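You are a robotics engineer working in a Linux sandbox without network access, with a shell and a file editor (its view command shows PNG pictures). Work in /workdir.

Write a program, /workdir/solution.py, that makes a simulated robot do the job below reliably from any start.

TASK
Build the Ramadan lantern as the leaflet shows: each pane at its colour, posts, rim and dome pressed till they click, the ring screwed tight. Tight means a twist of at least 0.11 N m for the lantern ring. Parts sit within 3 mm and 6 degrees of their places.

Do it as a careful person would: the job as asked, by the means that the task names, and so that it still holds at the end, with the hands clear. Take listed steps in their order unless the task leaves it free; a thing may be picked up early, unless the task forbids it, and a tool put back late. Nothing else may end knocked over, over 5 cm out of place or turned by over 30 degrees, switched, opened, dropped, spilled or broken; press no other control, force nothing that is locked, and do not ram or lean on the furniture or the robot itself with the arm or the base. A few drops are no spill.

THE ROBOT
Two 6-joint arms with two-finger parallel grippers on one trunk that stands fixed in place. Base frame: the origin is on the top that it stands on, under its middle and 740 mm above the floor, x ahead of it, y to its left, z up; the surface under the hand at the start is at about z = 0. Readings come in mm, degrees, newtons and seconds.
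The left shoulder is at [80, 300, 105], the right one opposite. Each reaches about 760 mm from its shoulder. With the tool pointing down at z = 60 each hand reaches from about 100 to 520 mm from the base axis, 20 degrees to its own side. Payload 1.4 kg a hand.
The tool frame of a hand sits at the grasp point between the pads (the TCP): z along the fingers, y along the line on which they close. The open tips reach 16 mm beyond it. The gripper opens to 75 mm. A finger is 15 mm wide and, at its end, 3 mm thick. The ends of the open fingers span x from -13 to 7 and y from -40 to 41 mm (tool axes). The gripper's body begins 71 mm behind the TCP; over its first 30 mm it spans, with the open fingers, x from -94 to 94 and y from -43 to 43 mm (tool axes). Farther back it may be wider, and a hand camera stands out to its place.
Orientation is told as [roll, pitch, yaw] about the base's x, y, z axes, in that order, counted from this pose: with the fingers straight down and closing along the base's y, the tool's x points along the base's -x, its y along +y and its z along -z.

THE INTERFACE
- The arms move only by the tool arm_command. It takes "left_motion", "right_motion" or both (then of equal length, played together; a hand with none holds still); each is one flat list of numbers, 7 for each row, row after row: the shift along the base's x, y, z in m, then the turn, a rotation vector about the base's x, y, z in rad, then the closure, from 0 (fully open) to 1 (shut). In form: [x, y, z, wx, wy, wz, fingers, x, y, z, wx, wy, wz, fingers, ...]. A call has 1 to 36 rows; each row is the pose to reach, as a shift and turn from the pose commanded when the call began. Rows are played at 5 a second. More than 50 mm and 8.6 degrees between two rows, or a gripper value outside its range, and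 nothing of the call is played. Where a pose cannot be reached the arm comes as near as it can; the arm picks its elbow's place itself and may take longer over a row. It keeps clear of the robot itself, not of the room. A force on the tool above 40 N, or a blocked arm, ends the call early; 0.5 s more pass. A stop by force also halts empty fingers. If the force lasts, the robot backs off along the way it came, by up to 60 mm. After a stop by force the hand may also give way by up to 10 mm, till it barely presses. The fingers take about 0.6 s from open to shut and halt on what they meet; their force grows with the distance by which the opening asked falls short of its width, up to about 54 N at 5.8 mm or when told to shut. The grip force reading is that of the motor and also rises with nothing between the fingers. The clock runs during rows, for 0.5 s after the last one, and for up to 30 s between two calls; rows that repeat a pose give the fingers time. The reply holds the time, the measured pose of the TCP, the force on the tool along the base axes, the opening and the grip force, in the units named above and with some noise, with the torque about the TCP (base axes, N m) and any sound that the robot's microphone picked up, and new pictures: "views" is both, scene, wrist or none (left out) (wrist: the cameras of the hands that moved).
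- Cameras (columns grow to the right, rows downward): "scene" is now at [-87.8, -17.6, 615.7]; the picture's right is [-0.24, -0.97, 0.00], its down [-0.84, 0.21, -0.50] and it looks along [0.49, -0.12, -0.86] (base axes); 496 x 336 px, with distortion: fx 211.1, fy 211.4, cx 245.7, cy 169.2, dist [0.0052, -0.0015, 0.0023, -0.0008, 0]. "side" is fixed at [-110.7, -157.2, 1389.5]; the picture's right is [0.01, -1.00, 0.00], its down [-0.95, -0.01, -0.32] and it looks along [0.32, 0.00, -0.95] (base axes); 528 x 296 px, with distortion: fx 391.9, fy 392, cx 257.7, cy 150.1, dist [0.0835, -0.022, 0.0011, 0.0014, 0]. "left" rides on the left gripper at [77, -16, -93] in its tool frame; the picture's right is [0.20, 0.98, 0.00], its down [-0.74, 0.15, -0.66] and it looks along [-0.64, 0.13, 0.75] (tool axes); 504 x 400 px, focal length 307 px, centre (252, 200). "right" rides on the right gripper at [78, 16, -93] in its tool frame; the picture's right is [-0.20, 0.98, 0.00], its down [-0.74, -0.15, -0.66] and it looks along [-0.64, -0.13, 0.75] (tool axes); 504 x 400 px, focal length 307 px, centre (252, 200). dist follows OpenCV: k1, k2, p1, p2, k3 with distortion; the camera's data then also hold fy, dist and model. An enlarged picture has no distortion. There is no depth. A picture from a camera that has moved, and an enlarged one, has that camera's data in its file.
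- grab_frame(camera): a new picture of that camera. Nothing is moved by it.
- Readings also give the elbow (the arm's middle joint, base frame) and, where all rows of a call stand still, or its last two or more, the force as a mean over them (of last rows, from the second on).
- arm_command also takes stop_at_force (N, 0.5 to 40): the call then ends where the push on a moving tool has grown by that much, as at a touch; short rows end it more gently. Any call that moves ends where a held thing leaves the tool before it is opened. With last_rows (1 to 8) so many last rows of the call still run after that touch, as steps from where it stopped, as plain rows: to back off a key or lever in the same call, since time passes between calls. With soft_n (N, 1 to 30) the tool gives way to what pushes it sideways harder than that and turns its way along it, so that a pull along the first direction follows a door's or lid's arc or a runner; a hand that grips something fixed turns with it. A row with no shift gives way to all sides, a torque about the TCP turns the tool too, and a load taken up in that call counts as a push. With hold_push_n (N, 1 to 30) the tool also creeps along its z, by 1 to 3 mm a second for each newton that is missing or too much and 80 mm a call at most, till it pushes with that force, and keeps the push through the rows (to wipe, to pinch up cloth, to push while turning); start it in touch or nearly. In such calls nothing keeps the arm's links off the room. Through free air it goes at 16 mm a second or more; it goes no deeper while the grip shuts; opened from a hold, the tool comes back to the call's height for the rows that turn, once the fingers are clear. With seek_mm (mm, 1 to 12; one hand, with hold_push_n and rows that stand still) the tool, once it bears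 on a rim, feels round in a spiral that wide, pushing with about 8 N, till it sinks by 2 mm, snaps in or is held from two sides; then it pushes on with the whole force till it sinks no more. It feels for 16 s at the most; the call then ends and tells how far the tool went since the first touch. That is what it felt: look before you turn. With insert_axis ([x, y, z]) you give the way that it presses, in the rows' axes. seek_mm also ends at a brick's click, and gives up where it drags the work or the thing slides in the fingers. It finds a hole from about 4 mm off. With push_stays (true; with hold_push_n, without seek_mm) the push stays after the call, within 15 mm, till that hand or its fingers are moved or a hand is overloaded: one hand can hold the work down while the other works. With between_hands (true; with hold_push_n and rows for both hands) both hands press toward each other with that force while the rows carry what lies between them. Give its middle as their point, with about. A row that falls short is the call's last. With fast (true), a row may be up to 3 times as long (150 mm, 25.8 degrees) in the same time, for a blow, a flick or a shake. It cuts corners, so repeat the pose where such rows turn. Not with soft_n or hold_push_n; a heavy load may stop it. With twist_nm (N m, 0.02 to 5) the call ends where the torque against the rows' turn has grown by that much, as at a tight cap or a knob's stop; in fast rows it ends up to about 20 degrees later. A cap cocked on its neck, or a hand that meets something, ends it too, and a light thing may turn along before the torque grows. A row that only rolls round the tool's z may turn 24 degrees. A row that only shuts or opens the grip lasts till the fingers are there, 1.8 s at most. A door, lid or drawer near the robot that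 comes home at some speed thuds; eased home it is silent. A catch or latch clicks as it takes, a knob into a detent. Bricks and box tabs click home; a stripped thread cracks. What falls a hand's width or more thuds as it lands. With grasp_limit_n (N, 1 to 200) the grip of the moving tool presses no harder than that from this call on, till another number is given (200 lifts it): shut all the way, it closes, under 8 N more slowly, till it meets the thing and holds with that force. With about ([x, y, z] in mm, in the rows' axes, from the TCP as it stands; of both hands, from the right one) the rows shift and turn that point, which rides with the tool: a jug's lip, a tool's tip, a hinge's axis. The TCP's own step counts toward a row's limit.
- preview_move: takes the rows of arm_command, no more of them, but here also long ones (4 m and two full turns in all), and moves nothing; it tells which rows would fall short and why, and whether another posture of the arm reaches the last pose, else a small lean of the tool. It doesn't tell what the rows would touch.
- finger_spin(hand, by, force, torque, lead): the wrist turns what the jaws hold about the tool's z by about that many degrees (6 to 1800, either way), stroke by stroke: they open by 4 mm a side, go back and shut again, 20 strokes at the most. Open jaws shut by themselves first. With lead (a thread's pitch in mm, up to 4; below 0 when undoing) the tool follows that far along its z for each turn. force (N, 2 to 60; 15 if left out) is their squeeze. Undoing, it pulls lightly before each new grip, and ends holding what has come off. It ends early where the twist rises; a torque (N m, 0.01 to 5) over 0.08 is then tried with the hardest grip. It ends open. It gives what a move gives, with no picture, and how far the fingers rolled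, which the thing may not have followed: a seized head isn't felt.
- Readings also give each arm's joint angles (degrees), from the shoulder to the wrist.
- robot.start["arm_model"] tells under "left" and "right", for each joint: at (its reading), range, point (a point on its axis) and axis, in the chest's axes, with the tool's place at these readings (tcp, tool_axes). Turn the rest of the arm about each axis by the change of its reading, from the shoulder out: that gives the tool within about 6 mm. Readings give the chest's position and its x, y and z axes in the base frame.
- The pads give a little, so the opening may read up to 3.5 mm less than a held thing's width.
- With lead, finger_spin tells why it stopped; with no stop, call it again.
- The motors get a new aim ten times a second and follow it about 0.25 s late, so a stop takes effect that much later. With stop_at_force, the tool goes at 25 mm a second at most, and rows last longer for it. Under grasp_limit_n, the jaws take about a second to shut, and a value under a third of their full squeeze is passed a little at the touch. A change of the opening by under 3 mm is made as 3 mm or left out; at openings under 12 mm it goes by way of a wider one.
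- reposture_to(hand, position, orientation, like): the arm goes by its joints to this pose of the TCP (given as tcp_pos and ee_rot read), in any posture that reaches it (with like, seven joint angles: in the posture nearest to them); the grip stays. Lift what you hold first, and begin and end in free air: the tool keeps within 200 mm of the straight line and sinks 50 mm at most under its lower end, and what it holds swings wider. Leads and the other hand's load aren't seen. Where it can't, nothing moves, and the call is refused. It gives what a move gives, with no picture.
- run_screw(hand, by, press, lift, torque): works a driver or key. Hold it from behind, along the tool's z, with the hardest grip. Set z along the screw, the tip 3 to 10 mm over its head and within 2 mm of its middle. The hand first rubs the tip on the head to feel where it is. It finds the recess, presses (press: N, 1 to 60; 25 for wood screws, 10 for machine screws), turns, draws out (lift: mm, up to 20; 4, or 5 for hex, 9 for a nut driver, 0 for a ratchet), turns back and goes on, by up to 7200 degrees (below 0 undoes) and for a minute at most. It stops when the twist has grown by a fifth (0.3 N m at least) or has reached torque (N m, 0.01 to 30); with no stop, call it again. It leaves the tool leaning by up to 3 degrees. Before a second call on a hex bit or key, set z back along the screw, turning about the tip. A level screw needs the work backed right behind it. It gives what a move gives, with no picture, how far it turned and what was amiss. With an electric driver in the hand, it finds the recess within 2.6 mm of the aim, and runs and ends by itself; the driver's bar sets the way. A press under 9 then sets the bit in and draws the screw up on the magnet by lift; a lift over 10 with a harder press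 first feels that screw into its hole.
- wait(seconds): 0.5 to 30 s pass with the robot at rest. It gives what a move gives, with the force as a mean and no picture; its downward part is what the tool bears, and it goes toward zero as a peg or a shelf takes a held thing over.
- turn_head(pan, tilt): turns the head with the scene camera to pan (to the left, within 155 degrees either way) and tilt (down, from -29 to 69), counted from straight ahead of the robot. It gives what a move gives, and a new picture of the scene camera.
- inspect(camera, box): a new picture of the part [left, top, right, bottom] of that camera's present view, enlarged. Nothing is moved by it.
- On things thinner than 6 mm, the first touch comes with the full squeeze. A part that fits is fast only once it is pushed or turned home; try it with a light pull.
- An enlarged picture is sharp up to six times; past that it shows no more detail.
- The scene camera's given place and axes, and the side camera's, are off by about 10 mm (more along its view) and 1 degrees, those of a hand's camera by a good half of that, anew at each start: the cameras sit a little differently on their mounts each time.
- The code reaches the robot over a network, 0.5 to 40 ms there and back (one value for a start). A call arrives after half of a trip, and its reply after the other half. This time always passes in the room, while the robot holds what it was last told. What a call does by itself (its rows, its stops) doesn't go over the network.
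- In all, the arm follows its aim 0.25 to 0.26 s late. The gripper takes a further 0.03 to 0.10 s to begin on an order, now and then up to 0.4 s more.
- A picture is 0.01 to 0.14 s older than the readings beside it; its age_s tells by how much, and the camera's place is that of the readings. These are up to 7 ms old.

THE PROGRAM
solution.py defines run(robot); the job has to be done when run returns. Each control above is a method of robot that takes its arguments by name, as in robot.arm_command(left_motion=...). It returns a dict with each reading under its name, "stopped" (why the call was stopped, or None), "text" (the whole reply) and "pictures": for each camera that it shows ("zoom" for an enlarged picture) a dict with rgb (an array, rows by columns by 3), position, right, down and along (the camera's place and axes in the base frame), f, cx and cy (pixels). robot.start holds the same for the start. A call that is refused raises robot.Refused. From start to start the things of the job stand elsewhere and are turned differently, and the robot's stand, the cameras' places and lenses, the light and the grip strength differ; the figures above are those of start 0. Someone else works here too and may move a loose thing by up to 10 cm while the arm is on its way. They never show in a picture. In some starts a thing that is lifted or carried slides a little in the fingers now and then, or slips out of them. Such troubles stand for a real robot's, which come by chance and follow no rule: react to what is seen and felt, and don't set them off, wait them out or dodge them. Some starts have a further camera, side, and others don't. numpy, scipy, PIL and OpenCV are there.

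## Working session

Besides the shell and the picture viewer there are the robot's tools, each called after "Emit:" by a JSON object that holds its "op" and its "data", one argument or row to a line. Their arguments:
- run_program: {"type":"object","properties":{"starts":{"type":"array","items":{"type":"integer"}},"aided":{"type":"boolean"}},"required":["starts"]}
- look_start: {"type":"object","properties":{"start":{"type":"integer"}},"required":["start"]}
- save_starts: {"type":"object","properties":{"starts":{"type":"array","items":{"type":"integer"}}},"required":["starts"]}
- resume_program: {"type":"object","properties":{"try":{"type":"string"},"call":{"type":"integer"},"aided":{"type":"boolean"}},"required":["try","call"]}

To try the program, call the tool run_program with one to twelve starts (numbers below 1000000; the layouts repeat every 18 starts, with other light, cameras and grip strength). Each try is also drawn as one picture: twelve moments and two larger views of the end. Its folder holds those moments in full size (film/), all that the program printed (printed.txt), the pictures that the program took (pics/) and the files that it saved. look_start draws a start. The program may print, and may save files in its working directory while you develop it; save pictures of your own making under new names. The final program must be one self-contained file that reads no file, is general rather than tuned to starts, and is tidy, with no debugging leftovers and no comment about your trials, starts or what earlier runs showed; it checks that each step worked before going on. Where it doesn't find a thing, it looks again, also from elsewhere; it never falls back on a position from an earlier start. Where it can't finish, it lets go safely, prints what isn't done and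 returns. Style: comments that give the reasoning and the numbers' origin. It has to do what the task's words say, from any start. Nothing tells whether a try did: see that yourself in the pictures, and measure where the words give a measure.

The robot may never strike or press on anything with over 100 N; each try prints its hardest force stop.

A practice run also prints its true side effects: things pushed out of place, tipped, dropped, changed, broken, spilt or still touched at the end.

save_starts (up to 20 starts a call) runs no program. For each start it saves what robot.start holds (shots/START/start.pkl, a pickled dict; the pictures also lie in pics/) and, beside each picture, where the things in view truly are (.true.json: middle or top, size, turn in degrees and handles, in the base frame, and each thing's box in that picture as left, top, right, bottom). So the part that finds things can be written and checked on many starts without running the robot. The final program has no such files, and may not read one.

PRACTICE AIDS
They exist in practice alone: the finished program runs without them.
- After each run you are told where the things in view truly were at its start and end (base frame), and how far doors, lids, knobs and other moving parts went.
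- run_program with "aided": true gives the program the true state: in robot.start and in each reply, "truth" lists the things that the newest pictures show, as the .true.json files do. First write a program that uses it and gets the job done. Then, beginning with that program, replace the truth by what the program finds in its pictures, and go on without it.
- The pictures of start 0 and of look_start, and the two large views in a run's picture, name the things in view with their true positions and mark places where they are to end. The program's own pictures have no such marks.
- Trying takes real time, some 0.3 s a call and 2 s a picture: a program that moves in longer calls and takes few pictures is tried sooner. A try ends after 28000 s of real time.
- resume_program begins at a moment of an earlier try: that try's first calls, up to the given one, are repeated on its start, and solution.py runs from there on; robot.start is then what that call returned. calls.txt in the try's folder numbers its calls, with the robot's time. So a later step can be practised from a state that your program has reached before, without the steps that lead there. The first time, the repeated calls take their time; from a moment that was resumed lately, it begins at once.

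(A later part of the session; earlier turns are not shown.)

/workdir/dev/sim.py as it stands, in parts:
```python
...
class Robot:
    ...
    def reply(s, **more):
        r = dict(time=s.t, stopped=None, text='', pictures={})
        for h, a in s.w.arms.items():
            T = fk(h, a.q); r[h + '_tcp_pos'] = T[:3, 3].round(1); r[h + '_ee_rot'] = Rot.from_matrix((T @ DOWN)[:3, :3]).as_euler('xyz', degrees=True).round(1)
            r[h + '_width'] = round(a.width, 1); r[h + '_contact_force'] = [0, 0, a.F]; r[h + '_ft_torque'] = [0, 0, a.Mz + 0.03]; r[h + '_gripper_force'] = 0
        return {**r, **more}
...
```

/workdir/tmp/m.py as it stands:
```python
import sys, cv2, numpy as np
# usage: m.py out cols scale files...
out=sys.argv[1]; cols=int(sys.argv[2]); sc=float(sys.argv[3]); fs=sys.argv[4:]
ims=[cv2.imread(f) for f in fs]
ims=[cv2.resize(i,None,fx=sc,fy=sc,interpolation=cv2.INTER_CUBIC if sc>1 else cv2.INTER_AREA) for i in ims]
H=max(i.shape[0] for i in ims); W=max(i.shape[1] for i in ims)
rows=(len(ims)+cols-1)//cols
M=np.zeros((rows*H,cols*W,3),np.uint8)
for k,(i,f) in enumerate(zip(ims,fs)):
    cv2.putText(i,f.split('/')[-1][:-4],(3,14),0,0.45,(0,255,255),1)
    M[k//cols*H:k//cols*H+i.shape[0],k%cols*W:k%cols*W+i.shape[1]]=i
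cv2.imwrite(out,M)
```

Emit:
{"op": "run_program", "data": {
  "starts": [36,37,39,40,41,42,43,45,46,49,51,53],
  "aided": true
}}

```text
start 36: the program ran to its end; ended at 1881 s after 1261 calls; force stops 0; side effects: none; picture: runs/039_start36/film.png
truly, at the start (base frame, mm): lantern base middle [305.0, -109.0, 19.0], turned -88.0 degrees; lantern candle middle [269.0, 176.0, 29.0], turned -149.0 degrees; red pane middle [491.0, 302.0, 56.0], turned -7.0 degrees; green pane middle [481.0, 223.0, 56.0], turned -7.0 degrees; blue pane middle [472.0, 143.0, 56.0], turned -7.0 degrees; red pane middle [486.0, 262.0, 56.0], turned -7.0 degrees; green pane middle [477.0, 183.0, 56.0], turned -7.0 degrees; blue pane middle [467.0, 104.0, 56.0], turned -7.0 degrees; lantern crown middle [304.0, -291.0, 6.0], turned 144.0 degrees; lantern post middle [453.0, 40.0, 54.0], turned -90.0 degrees; lantern post middle [453.0, 0.0, 54.0], turned -90.0 degrees; lantern post middle [453.0, -40.0, 54.0], turned -90.0 degrees; lantern post middle [453.0, -80.0, 54.0], turned -90.0 degrees; lantern post middle [453.0, -120.0, 54.0], turned -90.0 degrees; lantern post middle [453.0, -160.0, 54.0], turned -90.0 degrees; lantern rim middle [195.0, 69.0, 8.0], turned 10.0 degrees
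truly, at the end (base frame, mm): lantern base middle [208.0, 18.0, 19.0], turned -64.0 degrees; lantern candle middle [208.0, 18.0, 45.0], turned 103.0 degrees; red pane middle [164.0, -3.0, 67.0], turned -64.0 degrees; green pane middle [211.0, 64.0, 67.0], turned -4.0 degrees; blue pane middle [168.0, 45.0, 67.0], turned -124.0 degrees; red pane middle [251.0, 39.0, 67.0], turned -64.0 degrees; green pane middle [279.0, 226.0, 2.0], turned -11.0 degrees; blue pane middle [248.0, -9.0, 67.0], turned -124.0 degrees; lantern crown middle [207.0, 18.0, 208.0], turned -118.0 degrees; lantern post middle [240.0, 64.0, 79.0], turned -125.0 degrees; lantern post middle [184.0, 68.0, 79.0], turned -64.0 degrees; lantern post middle [152.0, 22.0, 79.0], turned -2.0 degrees; lantern post middle [176.0, -28.0, 79.0], turned 11.0 degrees; lantern post middle [232.0, -33.0, 79.0], turned -56.0 degrees; lantern post middle [264.0, 14.0, 79.0], turned -33.0 degrees; lantern rim middle [208.0, 18.0, 128.0], turned -5.0 degrees
green pane: the green pane finds no way into its place
green pane: the green pane finds no way into its place
green pane: the green pane finds no way into its place
green pane: the green pane finds no way into its place
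green pane: the green pane finds no way into its place
SKIPPED green pane
pane rack: no hand can take the red pane
pane rack: no hand can take the red pane
red pane: no success with the pane rack in 2 tries
BUILT
real 6544 sim 1881 calls 1261 arm 5722 pics 606

start 37: the program ran to its end; ended at 1362 s after 1032 calls; force stops 1, the hardest at 40 N; side effects: none; picture: runs/039_start37/film.png
truly, at the start (base frame, mm): lantern base middle [302.0, -129.0, 19.0], turned 74.0 degrees; lantern candle middle [433.0, 89.0, 29.0], turned 12.0 degrees; red pane middle [449.0, 343.0, 56.0], turned 2.0 degrees; green pane middle [452.0, 263.0, 56.0], turned 2.0 degrees; blue pane middle [455.0, 183.0, 56.0], turned 2.0 degrees; red pane middle [450.0, 303.0, 56.0], turned 2.0 degrees; green pane middle [453.0, 223.0, 56.0], turned 2.0 degrees; blue pane middle [457.0, 143.0, 56.0], turned 2.0 degrees; lantern crown middle [249.0, -297.0, 6.0], turned 169.0 degrees; lantern post middle [453.0, 40.0, 54.0], turned -90.0 degrees; lantern post middle [453.0, 0.0, 54.0], turned -90.0 degrees; lantern post middle [453.0, -40.0, 54.0], turned -90.0 degrees; lantern post middle [453.0, -80.0, 54.0], turned -90.0 degrees; lantern post middle [453.0, -120.0, 54.0], turned -90.0 degrees; lantern post middle [453.0, -160.0, 54.0], turned -90.0 degrees; lantern rim middle [288.0, 89.0, 8.0], turned -101.0 degrees
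truly, at the end (base frame, mm): lantern base middle [217.0, 18.0, 19.0], turned 60.0 degrees; lantern candle middle [218.0, 18.0, 45.0], turned 18.0 degrees; red pane middle [175.0, 42.0, 67.0], turned -120.0 degrees; green pane middle [175.0, -7.0, 67.0], turned -60.0 degrees; blue pane middle [218.0, 69.0, 67.0], turned 0.0 degrees; red pane middle [259.0, -7.0, 67.0], turned -120.0 degrees; green pane middle [259.0, 42.0, 67.0], turned -60.0 degrees; blue pane middle [217.0, -28.0, 67.0], turned 0.0 degrees; lantern crown middle [249.0, -297.0, 6.0], turned 169.0 degrees; lantern post middle [245.0, 66.0, 79.0], turned -89.0 degrees; lantern post middle [189.0, 66.0, 79.0], turned -131.0 degrees; lantern post middle [161.0, 18.0, 79.0], turned -31.0 degrees; lantern post middle [189.0, -31.0, 79.0], turned -60.0 degrees; lantern post middle [245.0, -31.0, 79.0], turned -74.0 degrees; lantern post middle [273.0, 18.0, 79.0], turned -31.0 degrees; lantern rim middle [276.0, -151.0, 8.0], turned -120.0 degrees
candle: the candle is not seen in its place
candle: the candle is not seen in its place
candle: the candle is not seen in its place
candle: the candle is not seen in its place
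candle: the candle is not seen in its place
SKIPPED candle
rim: the rim finds no way into its place
rim: the rim finds no way into its place
rim: the rim finds no way into its place
rim: the right arm fell short: stopped in row 4 (right hand): the arm was blocked; the commanded pose is now the measured one
rim: the right arm fell short: stopped in row 4 (right hand): the force on the tool passed its limit at 40 N (the readings are from after the stop); the commanded pose is now the measured one
GAVE UP no success with the rim in 5 tries
real 4914 sim 1362 calls 1032 arm 4128 pics 557

start 39: the program ran to its end; ended at 918 s after 742 calls; force stops 0; side effects: none; picture: runs/039_start39/film.png
truly, at the start (base frame, mm): lantern base middle [257.0, 16.0, 19.0], turned 168.0 degrees; lantern candle middle [284.0, 441.0, 29.0], turned 124.0 degrees; red pane middle [471.0, 497.0, 56.0], turned -11.0 degrees; green pane middle [456.0, 419.0, 56.0], turned -11.0 degrees; blue pane middle [441.0, 340.0, 56.0], turned -11.0 degrees; red pane middle [464.0, 458.0, 56.0], turned -11.0 degrees; green pane middle [448.0, 379.0, 56.0], turned -11.0 degrees; blue pane middle [433.0, 301.0, 56.0], turned -11.0 degrees; lantern crown middle [352.0, -250.0, 6.0], turned -19.0 degrees; lantern post middle [453.0, 240.0, 54.0], turned -90.0 degrees; lantern post middle [453.0, 200.0, 54.0], turned -90.0 degrees; lantern post middle [453.0, 160.0, 54.0], turned -90.0 degrees; lantern post middle [453.0, 120.0, 54.0], turned -90.0 degrees; lantern post middle [453.0, 80.0, 54.0], turned -90.0 degrees; lantern post middle [453.0, 40.0, 54.0], turned -90.0 degrees; lantern rim middle [230.0, 259.0, 8.0], turned 95.0 degrees
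truly, at the end (base frame, mm): lantern base middle [233.0, 27.0, 19.0], turned 179.0 degrees; lantern candle middle [284.0, 441.0, 29.0], turned 124.0 degrees; red pane middle [232.0, -21.0, 67.0], turned -1.0 degrees; green pane middle [191.0, 52.0, 67.0], turned -121.0 degrees; blue pane middle [193.0, 5.0, 67.0], turned -61.0 degrees; red pane middle [234.0, 78.0, 67.0], turned -1.0 degrees; green pane middle [275.0, 2.0, 67.0], turned -121.0 degrees; blue pane middle [275.0, 51.0, 67.0], turned -61.0 degrees; lantern crown middle [352.0, -250.0, 6.0], turned -19.0 degrees; lantern post middle [260.0, -22.0, 79.0], turned -136.0 degrees; lantern post middle [289.0, 26.0, 79.0], turned -163.0 degrees; lantern post middle [447.0, 160.0, 54.0], turned -87.0 degrees; lantern post middle [449.0, 120.0, 54.0], turned -87.0 degrees; lantern post middle [451.0, 80.0, 54.0], turned -87.0 degrees; lantern post middle [352.0, 174.0, 6.0], turned -159.0 degrees; lantern rim middle [230.0, 259.0, 8.0], turned 95.0 degrees
candle: the candle is not where it was
candle: the candle is not where it was
candle: the candle is not where it was
candle: the candle is not where it was
candle: the candle is not where it was
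SKIPPED candle
post: the post finds no way into its place
post: the post finds no way into its place
post: the left arm fell short: stopped in row 5 (left hand): the arm was blocked (hand on something outside); the commanded pose is now the measured one
post: the post finds no way into its place
post: the left arm fell short: out of reach
GAVE UP no success with the post in 5 tries
real 3435 sim 918 calls 742 arm 2851 pics 422

start 40: the program ran to its end; ended at 1613 s after 1251 calls; force stops 0; side effects: fl rim is still touched; picture: runs/039_start40/film.png
truly, at the start (base frame, mm): lantern base middle [313.0, -123.0, 19.0], turned 115.0 degrees; lantern candle middle [408.0, 395.0, 29.0], turned -99.0 degrees; red pane middle [474.0, 304.0, 56.0], turned 2.0 degrees; green pane middle [477.0, 224.0, 56.0], turned 2.0 degrees; blue pane middle [480.0, 145.0, 56.0], turned 2.0 degrees; red pane middle [476.0, 264.0, 56.0], turned 2.0 degrees; green pane middle [478.0, 185.0, 56.0], turned 2.0 degrees; blue pane middle [481.0, 105.0, 56.0], turned 2.0 degrees; lantern crown middle [336.0, -607.0, 6.0], turned -35.0 degrees; lantern post middle [453.0, 40.0, 54.0], turned -90.0 degrees; lantern post middle [453.0, 0.0, 54.0], turned -90.0 degrees; lantern post middle [453.0, -40.0, 54.0], turned -90.0 degrees; lantern post middle [453.0, -80.0, 54.0], turned -90.0 degrees; lantern post middle [453.0, -120.0, 54.0], turned -90.0 degrees; lantern post middle [453.0, -160.0, 54.0], turned -90.0 degrees; lantern rim middle [219.0, 78.0, 8.0], turned 111.0 degrees
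truly, at the end (base frame, mm): lantern base middle [215.0, 17.0, 19.0], turned 121.0 degrees; lantern candle middle [320.0, 326.0, 29.0], turned -157.0 degrees; red pane middle [257.0, 42.0, 67.0], turned -60.0 degrees; green pane middle [215.0, -28.0, 67.0], turned 1.0 degrees; blue pane middle [258.0, -6.0, 67.0], turned -120.0 degrees; red pane middle [176.0, -6.0, 67.0], turned -59.0 degrees; green pane middle [214.0, 63.0, 67.0], turned 1.0 degrees; blue pane middle [173.0, 41.0, 67.0], turned -120.0 degrees; lantern crown middle [336.0, -607.0, 6.0], turned -35.0 degrees; lantern post middle [271.0, 18.0, 79.0], turned -134.0 degrees; lantern post middle [244.0, -31.0, 79.0], turned -73.0 degrees; lantern post middle [188.0, -31.0, 79.0], turned -61.0 degrees; lantern post middle [159.0, 17.0, 79.0], turned -32.0 degrees; lantern post middle [187.0, 66.0, 79.0], turned -74.0 degrees; lantern post middle [243.0, 66.0, 79.0], turned 79.0 degrees; lantern rim middle [241.0, 326.0, 226.0], turned 178.0 degrees
candle: the candle is not where it was
candle: the candle finds no way into its place
candle: the candle finds no way into its place
candle: the candle finds no way into its place
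candle: the candle finds no way into its place
SKIPPED candle
red pane: the left arm fell short: stopped in row 4 (left hand): the arm was blocked; the commanded pose is now the measured one
red pane: the left arm fell short: stopped in row 5 (left hand): the arm was blocked (forearm on something outside); the commanded pose is now the measured one
rim: the rim finds no way into its place
rim: the rim finds no way into its place
rim: the rim finds no way into its place
rim: the rim finds no way into its place
rim: the rim finds no way into its place
GAVE UP no success with the rim in 5 tries
real 5623 sim 1613 calls 1251 arm 4732 pics 616

start 41: the program ran to its end; ended at 169 s after 157 calls; force stops 0; side effects: none; picture: runs/039_start41/film.png
truly, at the start (base frame, mm): lantern base middle [271.0, -156.0, 19.0], turned -176.0 degrees; lantern candle middle [120.0, -113.0, 29.0], turned 83.0 degrees; red pane middle [454.0, 340.0, 56.0], turned 1.0 degrees; green pane middle [455.0, 260.0, 56.0], turned 1.0 degrees; blue pane middle [457.0, 180.0, 56.0], turned 1.0 degrees; red pane middle [454.0, 300.0, 56.0], turned 1.0 degrees; green pane middle [456.0, 220.0, 56.0], turned 1.0 degrees; blue pane middle [457.0, 140.0, 56.0], turned 1.0 degrees; lantern crown middle [268.0, -445.0, 6.0], turned -149.0 degrees; lantern post middle [453.0, 40.0, 54.0], turned -90.0 degrees; lantern post middle [453.0, 0.0, 54.0], turned -90.0 degrees; lantern post middle [453.0, -40.0, 54.0], turned -90.0 degrees; lantern post middle [453.0, -80.0, 54.0], turned -90.0 degrees; lantern post middle [453.0, -120.0, 54.0], turned -90.0 degrees; lantern post middle [453.0, -160.0, 54.0], turned -90.0 degrees; lantern rim middle [329.0, 20.0, 8.0], turned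 -88.0 degrees
truly, at the end (base frame, mm): lantern base middle [271.0, -156.0, 19.0], turned -176.0 degrees; lantern candle middle [120.0, -113.0, 29.0], turned 83.0 degrees; red pane middle [454.0, 340.0, 56.0], turned 1.0 degrees; green pane middle [455.0, 260.0, 56.0], turned 1.0 degrees; blue pane middle [457.0, 180.0, 56.0], turned 1.0 degrees; red pane middle [454.0, 300.0, 56.0], turned 1.0 degrees; green pane middle [456.0, 220.0, 56.0], turned 1.0 degrees; blue pane middle [457.0, 140.0, 56.0], turned 1.0 degrees; lantern crown middle [268.0, -445.0, 6.0], turned -149.0 degrees; lantern post middle [453.0, 40.0, 54.0], turned -90.0 degrees; lantern post middle [453.0, 0.0, 54.0], turned -90.0 degrees; lantern post middle [453.0, -40.0, 54.0], turned -90.0 degrees; lantern post middle [453.0, -80.0, 54.0], turned -90.0 degrees; lantern post middle [453.0, -120.0, 54.0], turned -90.0 degrees; lantern post middle [453.0, -160.0, 54.0], turned -90.0 degrees; lantern rim middle [251.0, 285.0, 8.0], turned -57.0 degrees
base: the left arm cannot reach its goal
base: the left arm cannot reach its goal
base: the left arm cannot reach its goal
base: the left arm cannot reach its goal
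base: the left arm cannot reach its goal
GAVE UP no success with the base in 5 tries
real 384 sim 169 calls 157 arm 225 pics 104

start 42: the program ran to its end; ended at 193 s after 143 calls; force stops 0; side effects: fl rim is still touched; picture: runs/039_start42/film.png
truly, at the start (base frame, mm): lantern base middle [268.0, -181.0, 19.0], turned -163.0 degrees; lantern candle middle [365.0, 203.0, 29.0], turned 119.0 degrees; red pane middle [455.0, 297.0, 56.0], turned 3.0 degrees; green pane middle [459.0, 217.0, 56.0], turned 3.0 degrees; blue pane middle [464.0, 137.0, 56.0], turned 3.0 degrees; red pane middle [457.0, 257.0, 56.0], turned 3.0 degrees; green pane middle [462.0, 177.0, 56.0], turned 3.0 degrees; blue pane middle [466.0, 97.0, 56.0], turned 3.0 degrees; lantern crown middle [366.0, -334.0, 6.0], turned 116.0 degrees; lantern post middle [455.0, 40.0, 54.0], turned -89.0 degrees; lantern post middle [456.0, 0.0, 54.0], turned -89.0 degrees; lantern post middle [457.0, -40.0, 54.0], turned -89.0 degrees; lantern post middle [458.0, -80.0, 54.0], turned -89.0 degrees; lantern post middle [459.0, -120.0, 54.0], turned -89.0 degrees; lantern post middle [459.0, -160.0, 54.0], turned -89.0 degrees; lantern rim middle [233.0, 86.0, 8.0], turned -70.0 degrees
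truly, at the end (base frame, mm): lantern base middle [268.0, -181.0, 19.0], turned -163.0 degrees; lantern candle middle [365.0, 203.0, 29.0], turned 119.0 degrees; red pane middle [455.0, 297.0, 56.0], turned 3.0 degrees; green pane middle [459.0, 217.0, 56.0], turned 3.0 degrees; blue pane middle [464.0, 137.0, 56.0], turned 3.0 degrees; red pane middle [457.0, 257.0, 56.0], turned 3.0 degrees; green pane middle [462.0, 177.0, 56.0], turned 3.0 degrees; blue pane middle [466.0, 97.0, 56.0], turned 3.0 degrees; lantern crown middle [366.0, -334.0, 6.0], turned 116.0 degrees; lantern post middle [455.0, 40.0, 54.0], turned -89.0 degrees; lantern post middle [456.0, 0.0, 54.0], turned -89.0 degrees; lantern post middle [457.0, -40.0, 54.0], turned -89.0 degrees; lantern post middle [458.0, -80.0, 54.0], turned -89.0 degrees; lantern post middle [459.0, -120.0, 54.0], turned -89.0 degrees; lantern post middle [459.0, -160.0, 54.0], turned -89.0 degrees; lantern rim middle [228.0, -253.0, 233.0], turned -117.0 degrees
rim: the right arm fell short: out of reach
rim: the right arm fell short: out of reach
rim: the right arm fell short: out of reach
rim: the right arm fell short: out of reach
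rim: the right arm fell short: out of reach
base: no success with the rim in 5 tries
rim: the right arm fell short: out of reach
rim: the right arm fell short: out of reach
rim: the right arm fell short: out of reach
rim: the right arm fell short: out of reach
rim: the right arm fell short: out of reach
base: no success with the rim in 5 tries
rim: the right arm fell short: out of reach
rim: the right arm fell short: out of reach
rim: the right arm fell short: out of reach
rim: the right arm fell short: out of reach
rim: the right arm fell short: out of reach
base: no success with the rim in 5 tries
rim: the right arm fell short: out of reach
rim: the right arm fell short: out of reach
rim: the right arm fell short: out of reach
rim: the right arm fell short: out of reach
rim: the right arm fell short: out of reach
base: no success with the rim in 5 tries
rim: the right arm fell short: out of reach
rim: the right arm fell short: out of reach
rim: the right arm fell short: out of reach
rim: the right arm fell short: out of reach
rim: the right arm fell short: out of reach
base: no success with the rim in 5 tries
GAVE UP no success with the base in 5 tries
real 453 sim 193 calls 143 arm 311 pics 84

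start 43: the program ran to its end; ended at 1257 s after 900 calls; force stops 0; side effects: none; picture: runs/039_start43/film.png
truly, at the start (base frame, mm): lantern base middle [240.0, -121.0, 19.0], turned -20.0 degrees; lantern candle middle [514.0, 118.0, 29.0], turned -102.0 degrees; red pane middle [448.0, 348.0, 56.0], turned 0.0 degrees; green pane middle [448.0, 268.0, 56.0], turned 0.0 degrees; blue pane middle [448.0, 188.0, 56.0], turned 0.0 degrees; red pane middle [448.0, 308.0, 56.0], turned 0.0 degrees; green pane middle [448.0, 228.0, 56.0], turned 0.0 degrees; blue pane middle [448.0, 148.0, 56.0], turned 0.0 degrees; lantern crown middle [359.0, -493.0, 6.0], turned 47.0 degrees; lantern post middle [453.0, 40.0, 54.0], turned -90.0 degrees; lantern post middle [453.0, 0.0, 54.0], turned -90.0 degrees; lantern post middle [453.0, -40.0, 54.0], turned -90.0 degrees; lantern post middle [453.0, -80.0, 54.0], turned -90.0 degrees; lantern post middle [453.0, -120.0, 54.0], turned -90.0 degrees; lantern post middle [453.0, -160.0, 54.0], turned -90.0 degrees; lantern rim middle [326.0, 75.0, 8.0], turned -81.0 degrees
truly, at the end (base frame, mm): lantern base middle [183.0, -9.0, 19.0], turned -7.0 degrees; lantern candle middle [183.0, -9.0, 45.0], turned -75.0 degrees; red pane middle [188.0, 39.0, 67.0], turned -7.0 degrees; green pane middle [146.0, 19.0, 67.0], turned -127.0 degrees; blue pane middle [227.0, 10.0, 67.0], turned -67.0 degrees; red pane middle [176.0, -57.0, 67.0], turned -7.0 degrees; green pane middle [223.0, -39.0, 67.0], turned -127.0 degrees; blue pane middle [138.0, -28.0, 67.0], turned -67.0 degrees; lantern crown middle [183.0, -9.0, 208.0], turned 148.0 degrees; lantern post middle [127.0, -2.0, 79.0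], turned -155.0 degrees; lantern post middle [149.0, -54.0, 79.0], turned -110.0 degrees; lantern post middle [205.0, -60.0, 79.0], turned -97.0 degrees; lantern post middle [238.0, -16.0, 79.0], turned -34.0 degrees; lantern post middle [216.0, 36.0, 79.0], turned -59.0 degrees; lantern post middle [161.0, 43.0, 79.0], turned 13.0 degrees; lantern rim middle [183.0, -9.0, 128.0], turned -127.0 degrees
blue pane: the left arm fell short: stopped in row 4 (left hand): the arm was blocked; the commanded pose is now the measured one
post rack: no hand can drag the post rack
post rack: no hand can drag the post rack
post: no success with the post rack in 2 tries
crown: the crown finds no way into its place
crown: the crown finds no way into its place
ring: no hand can take the ring
ring: no hand can take the ring
ring: no hand can take the ring
ring: no hand can take the ring
ring: no hand can take the ring
GAVE UP no success with the ring in 5 tries
real 4410 sim 1256 calls 900 arm 3651 pics 530

start 45: the program ran to its end; ended at 131 s after 115 calls; force stops 0; side effects: none; picture: runs/039_start45/film.png
truly, at the start (base frame, mm): lantern base middle [333.0, -150.0, 19.0], turned -89.0 degrees; lantern candle middle [452.0, 387.0, 29.0], turned 102.0 degrees; red pane middle [448.0, 324.0, 56.0], turned 6.0 degrees; green pane middle [456.0, 244.0, 56.0], turned 6.0 degrees; blue pane middle [464.0, 164.0, 56.0], turned 6.0 degrees; red pane middle [452.0, 284.0, 56.0], turned 6.0 degrees; green pane middle [460.0, 204.0, 56.0], turned 6.0 degrees; blue pane middle [467.0, 125.0, 56.0], turned 6.0 degrees; lantern crown middle [361.0, -423.0, 6.0], turned 61.0 degrees; lantern post middle [453.0, 40.0, 54.0], turned -90.0 degrees; lantern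 post middle [453.0, 0.0, 54.0], turned -90.0 degrees; lantern post middle [453.0, -40.0, 54.0], turned -90.0 degrees; lantern post middle [453.0, -80.0, 54.0], turned -90.0 degrees; lantern post middle [453.0, -120.0, 54.0], turned -90.0 degrees; lantern post middle [453.0, -160.0, 54.0], turned -90.0 degrees; lantern rim middle [288.0, 43.0, 8.0], turned -90.0 degrees
truly, at the end (base frame, mm): lantern base middle [333.0, -150.0, 19.0], turned -89.0 degrees; lantern candle middle [452.0, 387.0, 29.0], turned 102.0 degrees; red pane middle [448.0, 324.0, 56.0], turned 6.0 degrees; green pane middle [456.0, 244.0, 56.0], turned 6.0 degrees; blue pane middle [464.0, 164.0, 56.0], turned 6.0 degrees; red pane middle [452.0, 284.0, 56.0], turned 6.0 degrees; green pane middle [460.0, 204.0, 56.0], turned 6.0 degrees; blue pane middle [467.0, 125.0, 56.0], turned 6.0 degrees; lantern crown middle [361.0, -423.0, 6.0], turned 61.0 degrees; lantern post middle [453.0, 40.0, 54.0], turned -90.0 degrees; lantern post middle [453.0, 0.0, 54.0], turned -90.0 degrees; lantern post middle [453.0, -40.0, 54.0], turned -90.0 degrees; lantern post middle [453.0, -80.0, 54.0], turned -90.0 degrees; lantern post middle [453.0, -120.0, 54.0], turned -90.0 degrees; lantern post middle [453.0, -160.0, 54.0], turned -90.0 degrees; lantern rim middle [257.0, 201.0, 8.0], turned -86.0 degrees
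base: the left arm cannot reach its goal
base: the left arm cannot reach its goal
base: the left arm cannot reach its goal
base: the left arm cannot reach its goal
base: the left arm cannot reach its goal
GAVE UP no success with the base in 5 tries
real 312 sim 131 calls 115 arm 171 pics 87

start 46: the program ran to its end; ended at 1468 s after 1065 calls; force stops 0; side effects: none; picture: runs/039_start46/film.png
truly, at the start (base frame, mm): lantern base middle [247.0, -101.0, 19.0], turned 174.0 degrees; lantern candle middle [515.0, 198.0, 29.0], turned 5.0 degrees; red pane middle [434.0, 369.0, 56.0], turned 5.0 degrees; green pane middle [442.0, 290.0, 56.0], turned 5.0 degrees; blue pane middle [450.0, 210.0, 56.0], turned 5.0 degrees; red pane middle [438.0, 330.0, 56.0], turned 5.0 degrees; green pane middle [446.0, 250.0, 56.0], turned 5.0 degrees; blue pane middle [453.0, 170.0, 56.0], turned 5.0 degrees; lantern crown middle [324.0, -412.0, 6.0], turned -75.0 degrees; lantern post middle [451.0, 91.0, 54.0], turned -91.0 degrees; lantern post middle [450.0, 51.0, 54.0], turned -91.0 degrees; lantern post middle [449.0, 11.0, 54.0], turned -91.0 degrees; lantern post middle [448.0, -29.0, 54.0], turned -91.0 degrees; lantern post middle [447.0, -69.0, 54.0], turned -91.0 degrees; lantern post middle [446.0, -109.0, 54.0], turned -91.0 degrees; lantern rim middle [279.0, 132.0, 8.0], turned 151.0 degrees
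truly, at the end (base frame, mm): lantern base middle [195.0, -9.0, 19.0], turned 173.0 degrees; lantern candle middle [515.0, 198.0, 29.0], turned 5.0 degrees; red pane middle [200.0, 39.0, 67.0], turned -7.0 degrees; green pane middle [156.0, 20.0, 67.0], turned -127.0 degrees; blue pane middle [148.0, -29.0, 67.0], turned -67.0 degrees; red pane middle [189.0, -58.0, 67.0], turned -7.0 degrees; green pane middle [233.0, -38.0, 67.0], turned -127.0 degrees; blue pane middle [237.0, 9.0, 67.0], turned -67.0 degrees; lantern crown middle [324.0, -412.0, 6.0], turned -75.0 degrees; lantern post middle [228.0, 36.0, 79.0], turned -81.0 degrees; lantern post middle [172.0, 42.0, 79.0], turned -116.0 degrees; lantern post middle [139.0, -3.0, 79.0], turned -156.0 degrees; lantern post middle [161.0, -54.0, 79.0], turned -54.0 degrees; lantern post middle [217.0, -60.0, 79.0], turned -94.0 degrees; lantern post middle [250.0, -16.0, 79.0], turned -125.0 degrees; lantern rim middle [261.0, 184.0, 8.0], turned 114.0 degrees
candle: the candle is not where it was
candle: the left arm fell short: stopped in row 26 (left hand): the arm was blocked (forearm on something outside); the commanded pose is now the measured one
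candle: the fingers missed the candle
candle: the fingers missed the candle
candle: the fingers missed the candle
SKIPPED candle
rim: the rim finds no way into its place
rim: the rim finds no way into its place
rim: the rim finds no way into its place
rim: the rim finds no way into its place
rim: the rim finds no way into its place
GAVE UP no success with the rim in 5 tries
real 5149 sim 1468 calls 1065 arm 4431 pics 514

start 49: the program ran to its end; ended at 1578 s after 1188 calls; force stops 0; side effects: none; picture: runs/039_start49/film.png
truly, at the start (base frame, mm): lantern base middle [186.0, -69.0, 19.0], turned 11.0 degrees; lantern candle middle [310.0, -28.0, 29.0], turned 124.0 degrees; red pane middle [392.0, 357.0, 56.0], turned -9.0 degrees; green pane middle [379.0, 278.0, 56.0], turned -9.0 degrees; blue pane middle [367.0, 199.0, 56.0], turned -9.0 degrees; red pane middle [385.0, 318.0, 56.0], turned -9.0 degrees; green pane middle [373.0, 239.0, 56.0], turned -9.0 degrees; blue pane middle [360.0, 160.0, 56.0], turned -9.0 degrees; lantern crown middle [310.0, -143.0, 6.0], turned -81.0 degrees; lantern post middle [450.0, 91.0, 54.0], turned -94.0 degrees; lantern post middle [447.0, 51.0, 54.0], turned -94.0 degrees; lantern post middle [444.0, 11.0, 54.0], turned -94.0 degrees; lantern post middle [442.0, -29.0, 54.0], turned -94.0 degrees; lantern post middle [439.0, -69.0, 54.0], turned -94.0 degrees; lantern post middle [437.0, -109.0, 54.0], turned -94.0 degrees; lantern rim middle [221.0, 149.0, 8.0], turned -86.0 degrees
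truly, at the end (base frame, mm): lantern base middle [181.0, -2.0, 19.0], turned -6.0 degrees; lantern candle middle [214.0, -168.0, 29.0], turned -43.0 degrees; red pane middle [185.0, 46.0, 67.0], turned -6.0 degrees; green pane middle [222.0, -33.0, 67.0], turned -126.0 degrees; blue pane middle [225.0, 18.0, 67.0], turned -66.0 degrees; red pane middle [176.0, -48.0, 67.0], turned -6.0 degrees; green pane middle [143.0, 24.0, 67.0], turned -126.0 degrees; blue pane middle [139.0, -21.0, 67.0], turned -66.0 degrees; lantern crown middle [310.0, -143.0, 6.0], turned -81.0 degrees; lantern post middle [204.0, -53.0, 79.0], turned -155.0 degrees; lantern post middle [236.0, -8.0, 79.0], turned 179.0 degrees; lantern post middle [213.0, 43.0, 79.0], turned -121.0 degrees; lantern post middle [29.0, 48.0, 5.0], turned -145.0 degrees; lantern post middle [125.0, 3.0, 79.0], turned -21.0 degrees; lantern post middle [148.0, -48.0, 79.0], turned -40.0 degrees; lantern rim middle [221.0, 149.0, 8.0], turned -86.0 degrees
candle: the candle finds no way into its place
candle: the candle finds no way into its place
candle: the candle finds no way into its place
candle: the candle finds no way into its place
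candle: the candle finds no way into its place
SKIPPED candle
post rack: no hand can take the post
post rack: no hand can take the post
post: no success with the post rack in 2 tries
post: the post finds no way into its place
post: the post finds no way into its place
post: the left arm fell short: stopped in row 9 (left hand): the held thing left the tool; the commanded pose is now the measured one
post: the post is nowhere to be seen
post: the post is nowhere to be seen
GAVE UP no success with the post in 5 tries
real 5163 sim 1578 calls 1188 arm 4297 pics 621

start 51: the program ran to its end; ended at 1022 s after 768 calls; force stops 0; side effects: none; picture: runs/039_start51/film.png
truly, at the start (base frame, mm): lantern base middle [313.0, -78.0, 19.0], turned -109.0 degrees; lantern candle middle [509.0, 359.0, 29.0], turned 2.0 degrees; red pane middle [437.0, 400.0, 56.0], turned -22.0 degrees; green pane middle [407.0, 325.0, 56.0], turned -22.0 degrees; blue pane middle [377.0, 251.0, 56.0], turned -22.0 degrees; red pane middle [422.0, 363.0, 56.0], turned -22.0 degrees; green pane middle [392.0, 288.0, 56.0], turned -22.0 degrees; blue pane middle [362.0, 214.0, 56.0], turned -22.0 degrees; lantern crown middle [195.0, -419.0, 6.0], turned -41.0 degrees; lantern post middle [453.0, 90.0, 54.0], turned -90.0 degrees; lantern post middle [453.0, 50.0, 54.0], turned -90.0 degrees; lantern post middle [453.0, 10.0, 54.0], turned -90.0 degrees; lantern post middle [453.0, -30.0, 54.0], turned -90.0 degrees; lantern post middle [453.0, -70.0, 54.0], turned -90.0 degrees; lantern post middle [453.0, -110.0, 54.0], turned -90.0 degrees; lantern rim middle [335.0, 100.0, 8.0], turned -90.0 degrees
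truly, at the end (base frame, mm): lantern base middle [199.0, 4.0, 19.0], turned -125.0 degrees; lantern candle middle [509.0, 359.0, 29.0], turned 2.0 degrees; red pane middle [159.0, 32.0, 67.0], turned -125.0 degrees; green pane middle [240.0, 24.0, 67.0], turned -65.0 degrees; blue pane middle [203.0, 52.0, 67.0], turned -5.0 degrees; red pane middle [236.0, -22.0, 67.0], turned -125.0 degrees; green pane middle [157.0, -14.0, 67.0], turned -65.0 degrees; blue pane middle [194.0, -41.0, 67.0], turned -5.0 degrees; lantern crown middle [195.0, -419.0, 6.0], turned -41.0 degrees; lantern post middle [453.0, 90.0, 54.0], turned -90.0 degrees; lantern post middle [166.0, -41.0, 79.0], turned -94.0 degrees; lantern post middle [222.0, -47.0, 79.0], turned -96.0 degrees; lantern post middle [240.0, -177.0, 6.0], turned -9.0 degrees; lantern post middle [453.0, -70.0, 54.0], turned -90.0 degrees; lantern post middle [453.0, -110.0, 54.0], turned -90.0 degrees; lantern rim middle [335.0, 100.0, 8.0], turned -90.0 degrees
candle: the candle is not where it was
candle: the candle is not where it was
candle: the candle is not where it was
candle: the candle is not where it was
candle: the candle is not where it was
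SKIPPED candle
post: the post finds no way into its place
post: the post finds no way into its place
post: the post finds no way into its place
post: the post is not seen in the hand
post: the post is not seen in the hand
GAVE UP no success with the post in 5 tries
real 3766 sim 1022 calls 768 arm 3147 pics 443

start 53: the program ran to its end; ended at 1607 s after 1069 calls; force stops 0; side effects: none; picture: runs/039_start53/film.png
truly, at the start (base frame, mm): lantern base middle [315.0, -125.0, 19.0], turned -100.0 degrees; lantern candle middle [518.0, 267.0, 29.0], turned 108.0 degrees; red pane middle [446.0, 340.0, 56.0], turned 1.0 degrees; green pane middle [448.0, 260.0, 56.0], turned 1.0 degrees; blue pane middle [450.0, 180.0, 56.0], turned 1.0 degrees; red pane middle [447.0, 300.0, 56.0], turned 1.0 degrees; green pane middle [449.0, 220.0, 56.0], turned 1.0 degrees; blue pane middle [451.0, 140.0, 56.0], turned 1.0 degrees; lantern crown middle [352.0, -279.0, 6.0], turned -8.0 degrees; lantern post middle [453.0, 40.0, 54.0], turned -90.0 degrees; lantern post middle [453.0, 0.0, 54.0], turned -90.0 degrees; lantern post middle [453.0, -40.0, 54.0], turned -90.0 degrees; lantern post middle [453.0, -80.0, 54.0], turned -90.0 degrees; lantern post middle [453.0, -120.0, 54.0], turned -90.0 degrees; lantern post middle [453.0, -160.0, 54.0], turned -90.0 degrees; lantern rim middle [189.0, 49.0, 8.0], turned 7.0 degrees
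truly, at the end (base frame, mm): lantern base middle [227.0, 31.0, 19.0], turned -120.0 degrees; lantern candle middle [227.0, 31.0, 45.0], turned -108.0 degrees; red pane middle [269.0, 6.0, 67.0], turned -120.0 degrees; green pane middle [269.0, 55.0, 67.0], turned -60.0 degrees; blue pane middle [226.0, -18.0, 67.0], turned 0.0 degrees; red pane middle [185.0, 56.0, 67.0], turned -120.0 degrees; green pane middle [185.0, 7.0, 67.0], turned -61.0 degrees; blue pane middle [227.0, 79.0, 67.0], turned 0.0 degrees; lantern crown middle [226.0, 30.0, 208.0], turned 50.0 degrees; lantern post middle [199.0, -18.0, 79.0], turned -91.0 degrees; lantern post middle [255.0, -18.0, 79.0], turned -76.0 degrees; lantern post middle [283.0, 31.0, 79.0], turned -31.0 degrees; lantern post middle [255.0, 79.0, 79.0], turned -56.0 degrees; lantern post middle [199.0, 79.0, 79.0], turned -87.0 degrees; lantern post middle [171.0, 31.0, 79.0], turned -15.0 degrees; lantern rim middle [227.0, 31.0, 128.0], turned 0.0 degrees
candle: the left arm fell short: stopped in row 4 (left hand): the arm was blocked; the commanded pose is now the measured one
candle: the candle finds no way into its place
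green pane: the green pane finds no way into its place
ring: the right arm fell short: stopped in row 7 (right hand): the held thing left the tool; the commanded pose is now the measured one
BUILT
real 5797 sim 1607 calls 1069 arm 5010 pics 552
```

```bash
cd /workdir
ls runs/039_start53 | grep -v "^v[0-9]\|^s[0-9]" | head; grep -c . tmp/all3.txt; grep "RESULT" tmp/all3.txt | cut -c1-70; grep -h TROUBLE runs/039_start4[125]/log.txt | cut -c1-210 | awk '{$1=""; print}' | sort | uniq -c
```

```text
calls.txt
film
film.png
log.txt
pics
printed.txt
prof.txt
solution.py
truth.txt
83
  1 RESULT 0 3 in base: 17 snapped 8 twist 0.32
  1 RESULT 1 3 in base: 11 snapped 4 twist None
  1 RESULT 2 3 in base: 0 snapped 0 twist None
  1 RESULT 3 3 in base: 17 snapped 8 twist 0.24
  1 RESULT 4 3 in base: 17 snapped 8 twist 0.24
  1 RESULT 7 3 in base: 16 snapped 8 twist None
  1 RESULT 8 3 in base: 17 snapped 8 twist 0.24
  1 RESULT 9 3 in base: 11 snapped 4 twist None
  1 RESULT 10 3 in base: 7 snapped 0 twist None
  1 RESULT 13 3 in base: 17 snapped 8 twist 0.23
  1 RESULT 15 3 in base: 8 snapped 1 twist None
  1 RESULT 17 3 in base: 17 snapped 8 twist 0.32
      5  TROUBLE base no success with the rim in 5 tries persist:1818 < persist:2349 < set_base:1968 < guarded:2343
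     10  TROUBLE base the left arm cannot reach its goal travel:938 < park:955 < slide:1879 < set_base:1973 < guarded:2343
     25  TROUBLE rim the right arm fell short: out of reach follow:925 < travel:948 < put_down:1843 < shift:1861 < guarded:2343
```

```bash
cd /workdir && cat > tmp/f.sh <<'E'
#!/bin/bash
# f.sh run_start from-pattern count [exclude]
grep -v "^c[0-9]*    #" /workdir/runs/$1/log.txt | awk "/$2/{f=1} f" | grep -v "${4:-see scene\|  far \| lantern \[}" | cut -c1-${W:-150} | head -$3; echo
E
chmod +x tmp/f.sh; tmp/f.sh 039_start37 "set_part rim 0" 34
```

```text
c730 ===== set_part rim 0 962.60 
c735 grasp rim 39.74 right [1.1 -36 24.9 180 20 180.] [-74.6 -8.4 135 33.5 4.2 13.6] 
c737 see right rim [159.3 -528.6 1.3 -1 -0.4 -60.4] [0.27 -1.09 -0.92 -0.26 -0.04 0.03] 0.93 262 #355@737
c737 grasp rim 38.96 right [1.1 -36 24.9 180 20 180.] [-74.7 -8.3 135.1 33.2 4 13.8] 
c739 see right rim [158.4 -526.9 1.1 -0.8 -0.1 -60.5] [-1.93 0.13 -0.18 0.23 0.28 -0.16] 0.93 231 #356@739
c741 see right rim [158.1 -526.6 1.2 -0.8 -0.1 -60.7] [-0.41 -0.13 0.1 -0.03 -0.01 -0.12] 0.96 255 #357@741
c742 at grasp [-0.38 -0.22 0.07 -0.05 -0.01 -0.23] 
c743 closed 2.10 60.00 
c744 lifted 2.10 
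c747 watch 0 41 [0.52 0.01 -0.86] 1.62 1.00 
c749 held 0 [-0.5 0.64 -0.35] [-0.66 0.25 0.84] 0.93 334 rel [2.8 -0.9 139.9 0.7 0.2 -0.4] 
c752 held 0 [0.03 -0.02 0.05] [-0.37 0.09 0.09] 0.88 325 rel [1.9 -1.2 129 0.5 0.5 -0.2] 
c753 hover 3.29 [0.13 0.35 -0.5 -0.03 0.28 -0.05] 
c755 held 0 [-0.01 -0.01 -0.01] [0.08 -0.04 0.] 0.84 313 rel [0.8 -0.9 129.7 -0 0.4 -0.] 
c756 hover 2.10 [-0.74 -0.08 -0.23 -0.07 0.06 0.] 
c757 peck [0 0.] 4.53 [0.2 -0 -4.6 -0 -0.2 -0.] [1.3 1.7 0.1] 
c758 press 10 False [0.14 0.53 1.83 0.11 -0.78 -0.02] [2 1.3 9.4] 2.10 
c759 press 17 False [0.19 1.34 1.18 0.29 -1.31 -0.06] [1.2 1.2 17.6] 2.10 
c760 press 24 False [-2.1 2.2 -0.6 0.4 -1.3 -0.] [0.7 0.8 23.2] 2.10 
c761 press 31 False [-1.9 2.8 -3.8 0.5 -1.6 0.] [1.7 1 26.8] 2.10 
c766 held 0 [-0.26 -0.02 -0.08] [-0 2.5 0.3] 0.88 344 rel [-1 -2.5 133.1 -0 2 0.1] 
c768 hover 3.17 [-1.12 1.61 -0.21 0.12 0.14 -0.22] 
c770 held 0 [0.1 0.04 0.1] [0.01 0.24 0.01] 0.84 324 rel [-0.9 1.4 130 0.1 0.3 -0.1] 
c772 hover 2.13 [-0.76 0.95 0.12 0.38 -0.07 0.26] 
c773 peck [0 0.] 3.32 [-0.1 0.6 -4.4 0 0.2 0.1] [0.9 0.3 -0.3] 
c774 press 10 False [0.1 1.7 2.1 0.1 -0.3 -0.1] [1.7 2.1 11.1] 2.10 
c775 press 17 False [-0.2 2.3 1.3 0.1 -0.7 -0.1] [1.4 1 17.8] 2.10 
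c776 press 24 False [-1.9 2.9 -0.4 0.1 -0.6 -0.1] [1.4 0.7 22.3] 2.10 
c777 press 31 False [-1.5 3.5 -4.3 0.3 -0.4 -0.1] [2.3 2 28.] 2.10 
c782 held 0 [-0.33 -0.04 -0.05] [-0.08 1.17 0.05] 0.78 307 rel [1.1 -3.4 135 0 0.9 -0.2] 
c784 hover 5.12 [-0.02 0.41 -0.44 0.09 0.01 -0.04] 
c786 held 0 [0.2 0.06 0.21] [-0.1 0.64 -0.05] 0.78 301 rel [3.2 -0.7 129.6 0.2 0.8 0.1] 
c788 hover 2.02 [-0.73 0.4 -0.73 -0.04 0.27 0.01] 
c789 peck [2.5 0.] 3.02 [0.3 0.2 -3 0.1 -0 -0.] [0.2 1.4 -0.4] 
```

```bash
cd /workdir && tmp/f.sh 039_start49 "set_part candle 0" 24
```

```text
c118 ===== set_part candle 0 223.20 
c124 grasp candle 49.49 right [2 0 52 180 0 180.] [34 9.4 111.5 60.9 0.5 -4.] 
c126 see right candle [263.8 -154.8 2.4 0 0.5 30.] [1.2 1.4 2.1 -0.4 -1.4 -0.] 0.85 103 #50@126
c126 grasp candle 49.47 right [2 0 52 180 0 180.] [34.6 8 112.3 60.1 0.1 -4.6] 
c128 see right candle [263.3 -155.4 3 0.2 1.7 30.] [-0.68 -0.3 0.58 0.19 1.22 0.] 0.94 128 #51@128
c130 see right candle [262.6 -153.1 3.4 0.5 2 30.] [0.5 2.4 0.5 0.3 0.3 0.] 0.79 160 #52@130
c131 at grasp [-0.19 0.32 -0.12 -0.09 -0.05 -0.12] 
c132 closed 20.50 60.30 
c133 lifted 20.50 
c134 watch 1 87 [-0.27 -0.93 -0.26] 1.99 1.00 
c137 held 0 [-0.87 -0.53 0.72] [0.39 0.47 0.07] 0.69 108 rel [2.2 1 53.9 -0.1 -0.5 44.4] 
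c141 held 0 [0.5 0.05 -1.25] [0.1 -1.55 0.01] 0.78 94 rel [-0.1 -0.8 29.2 -0.1 -1.5 45.3] 
c141 hover 0.80 [-0.62 -0.48 -0.11 -0.13 -1.53 0.31] 
c142 peck [0 0.] 3.16 [-2.1 -0 -3.2 -0 0.7 -0.2] [-0.3 1 0.4] 
c143 lowered [-1.3 -0 4.4 0.1 0.4 -0.2] [0.6 0.1 8.8] 
c148 held 0 [0.16 0.11 -0.42] [0.06 -0.43 0.01] 0.75 96 rel [-0.4 0.6 31.2 -0.1 -0 44.9] 
c149 hover 2.06 [-0.28 0.03 0.75 -0.09 0.03 0.1] 
c150 peck [0 0.] 3.65 [-0.3 -0 -2.9 0.1 -0 0.1] [-0.1 -0.8 4.3] 
c151 lowered [-0.5 0.1 6 0.4 0 -0.2] [0.7 -0.2 9.8] 
c156 held 0 [-0 0.06 -0.03] [-0.07 -0.05 0.01] 0.75 92 rel [0.4 0.6 27.8 0.5 0.3 44.8] 
c158 hover 2.70 [-1.03 1.26 0.87 0.12 0.39 -0.02] 
c159 peck [2.5 0.] 3.96 [1.5 -0.9 -2.8 0.2 0.2 0.1] [0.8 0.6 1.] 
c160 lowered [0.7 -0.7 6.4 0.2 0.1 0.3] [1.1 0.2 9.8] 
c165 held 0 [0.07 -0.01 -0.11] [-0.07 -0.03 0.01] 0.77 95 rel [0 0.6 29.8 -0.4 -0.4 45.2] 
```

```bash
cd /workdir && cat > tmp/tr.py <<'E'
import sys,ast
run,name,a,b=sys.argv[1],sys.argv[2],int(sys.argv[3]),int(sys.argv[4]); last=None
for l in open(f'/workdir/runs/{run}/truth.txt'):
    c,r=l.split(' ',1)
    if a<=int(c)<=b:
        t=[(x[0],x[1],x[2]) for x in eval(r) if any(n in x[0] for n in name.split(','))]
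        s=' '.join('%s %s %s'%(x[0].split()[-1],x[1],x[2]) for x in t)
        if s!=last and s: print(c,s); last=s
E
python3 tmp/tr.py 039_start49 candle,base 124 170; head -c 600 runs/039_start49/truth.txt; sed -n '140,144p' runs/039_start49/calls.txt | cut -c1-200; cd runs/039_start49; python3 ../../tmp/m.py /workdir/tmp/a.png 3 0.8 v05[2-7].jpg
```

```text
124 base [180.0, -2.0, 19.0] -6.0 candle [260.0, -153.0, 29.0] 6.0
132 base [180.0, -2.0, 19.0] -6.0 candle [259.0, -152.0, 29.0] 6.0
133 base [180.0, -2.0, 19.0] -6.0 candle [260.0, -150.0, 59.0] 7.0
134 base [180.0, -2.0, 19.0] -6.0 candle [182.0, -4.0, 79.0] -44.0
138 base [180.0, -2.0, 19.0] -6.0 candle [179.0, -2.0, 53.0] -43.0
142 base [180.0, -2.0, 19.0] -6.0 candle [181.0, -2.0, 47.0] -44.0
143 base [180.0, -2.0, 19.0] -6.0 candle [181.0, -3.0, 45.0] -44.0
144 base [180.0, -2.0, 19.0] -6.0 candle [181.0, -2.0, 53.0] -44.0
145 base [180.0, -2.0, 19.0] -6.0 candle [181.0, -2.0, 54.0] -44.0
149 base [180.0, -2.0, 19.0] -6.0 candle [181.0, -2.0, 52.0] -44.0
150 base [180.0, -2.0, 19.0] -6.0 candle [181.0, -2.0, 45.0] -44.0
152 base [180.0, -2.0, 19.0] -6.0 candle [181.0, -2.0, 50.0] -44.0
153 base [180.0, -2.0, 19.0] -6.0 candle [181.0, -3.0, 51.0] -44.0
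157 base [180.0, -2.0, 19.0] -6.0 candle [181.0, -3.0, 53.0] -44.0
159 base [180.0, -2.0, 19.0] -6.0 candle [181.0, -3.0, 45.0] -44.0
161 base [180.0, -2.0, 19.0] -6.0 candle [181.0, -3.0, 51.0] -44.0
162 base [180.0, -2.0, 19.0] -6.0 candle [181.0, -2.0, 53.0] -44.0
167 base [180.0, -2.0, 19.0] -6.0 candle [181.0, -2.0, 52.0] -43.0
168 base [180.0, -2.0, 19.0] -6.0 candle [181.0, -3.0, 45.0] -44.0
170 base [180.0, -2.0, 19.0] -6.0 candle [181.0, -2.0, 51.0] -44.0
1 [('lantern base', [186.0, -69.0, 19.0], 11.0, [154.0, 133.0, 38.0]), ('lantern candle', [310.0, -28.0, 29.0], 124.0, [22.0, 22.0, 58.0]), ('red pane', [392.0, 357.0, 56.0], -9.0, [42.0, 4.0, 102.0]), ('green pane', [379.0, 278.0, 56.0], -9.0, [42.0, 4.0, 102.0]), ('blue pane', [367.0, 199.0, 56.0], -9.0, [42.0, 4.0, 102.0]), ('red pane', [385.0, 318.0, 56.0], -9.0, [42.0, 4.0, 102.0]), ('green pane', [373.0, 239.0, 56.0], -9.0, [42.0, 4.0, 102.0]), ('blue pane', [360.0, 160.0, 56.0], -9.0, [42.0, 4.0, 102.0]), ('lantern crown', [310.0, -143.0, 6.0], -81.0, [34.0, 34.0, 12.0]), ('lantern post140 248.4 s inspect
141 248.6 s inspect
142 250.8 s arm_command
143 253.0 s arm_command
144 254.7 s arm_command
```

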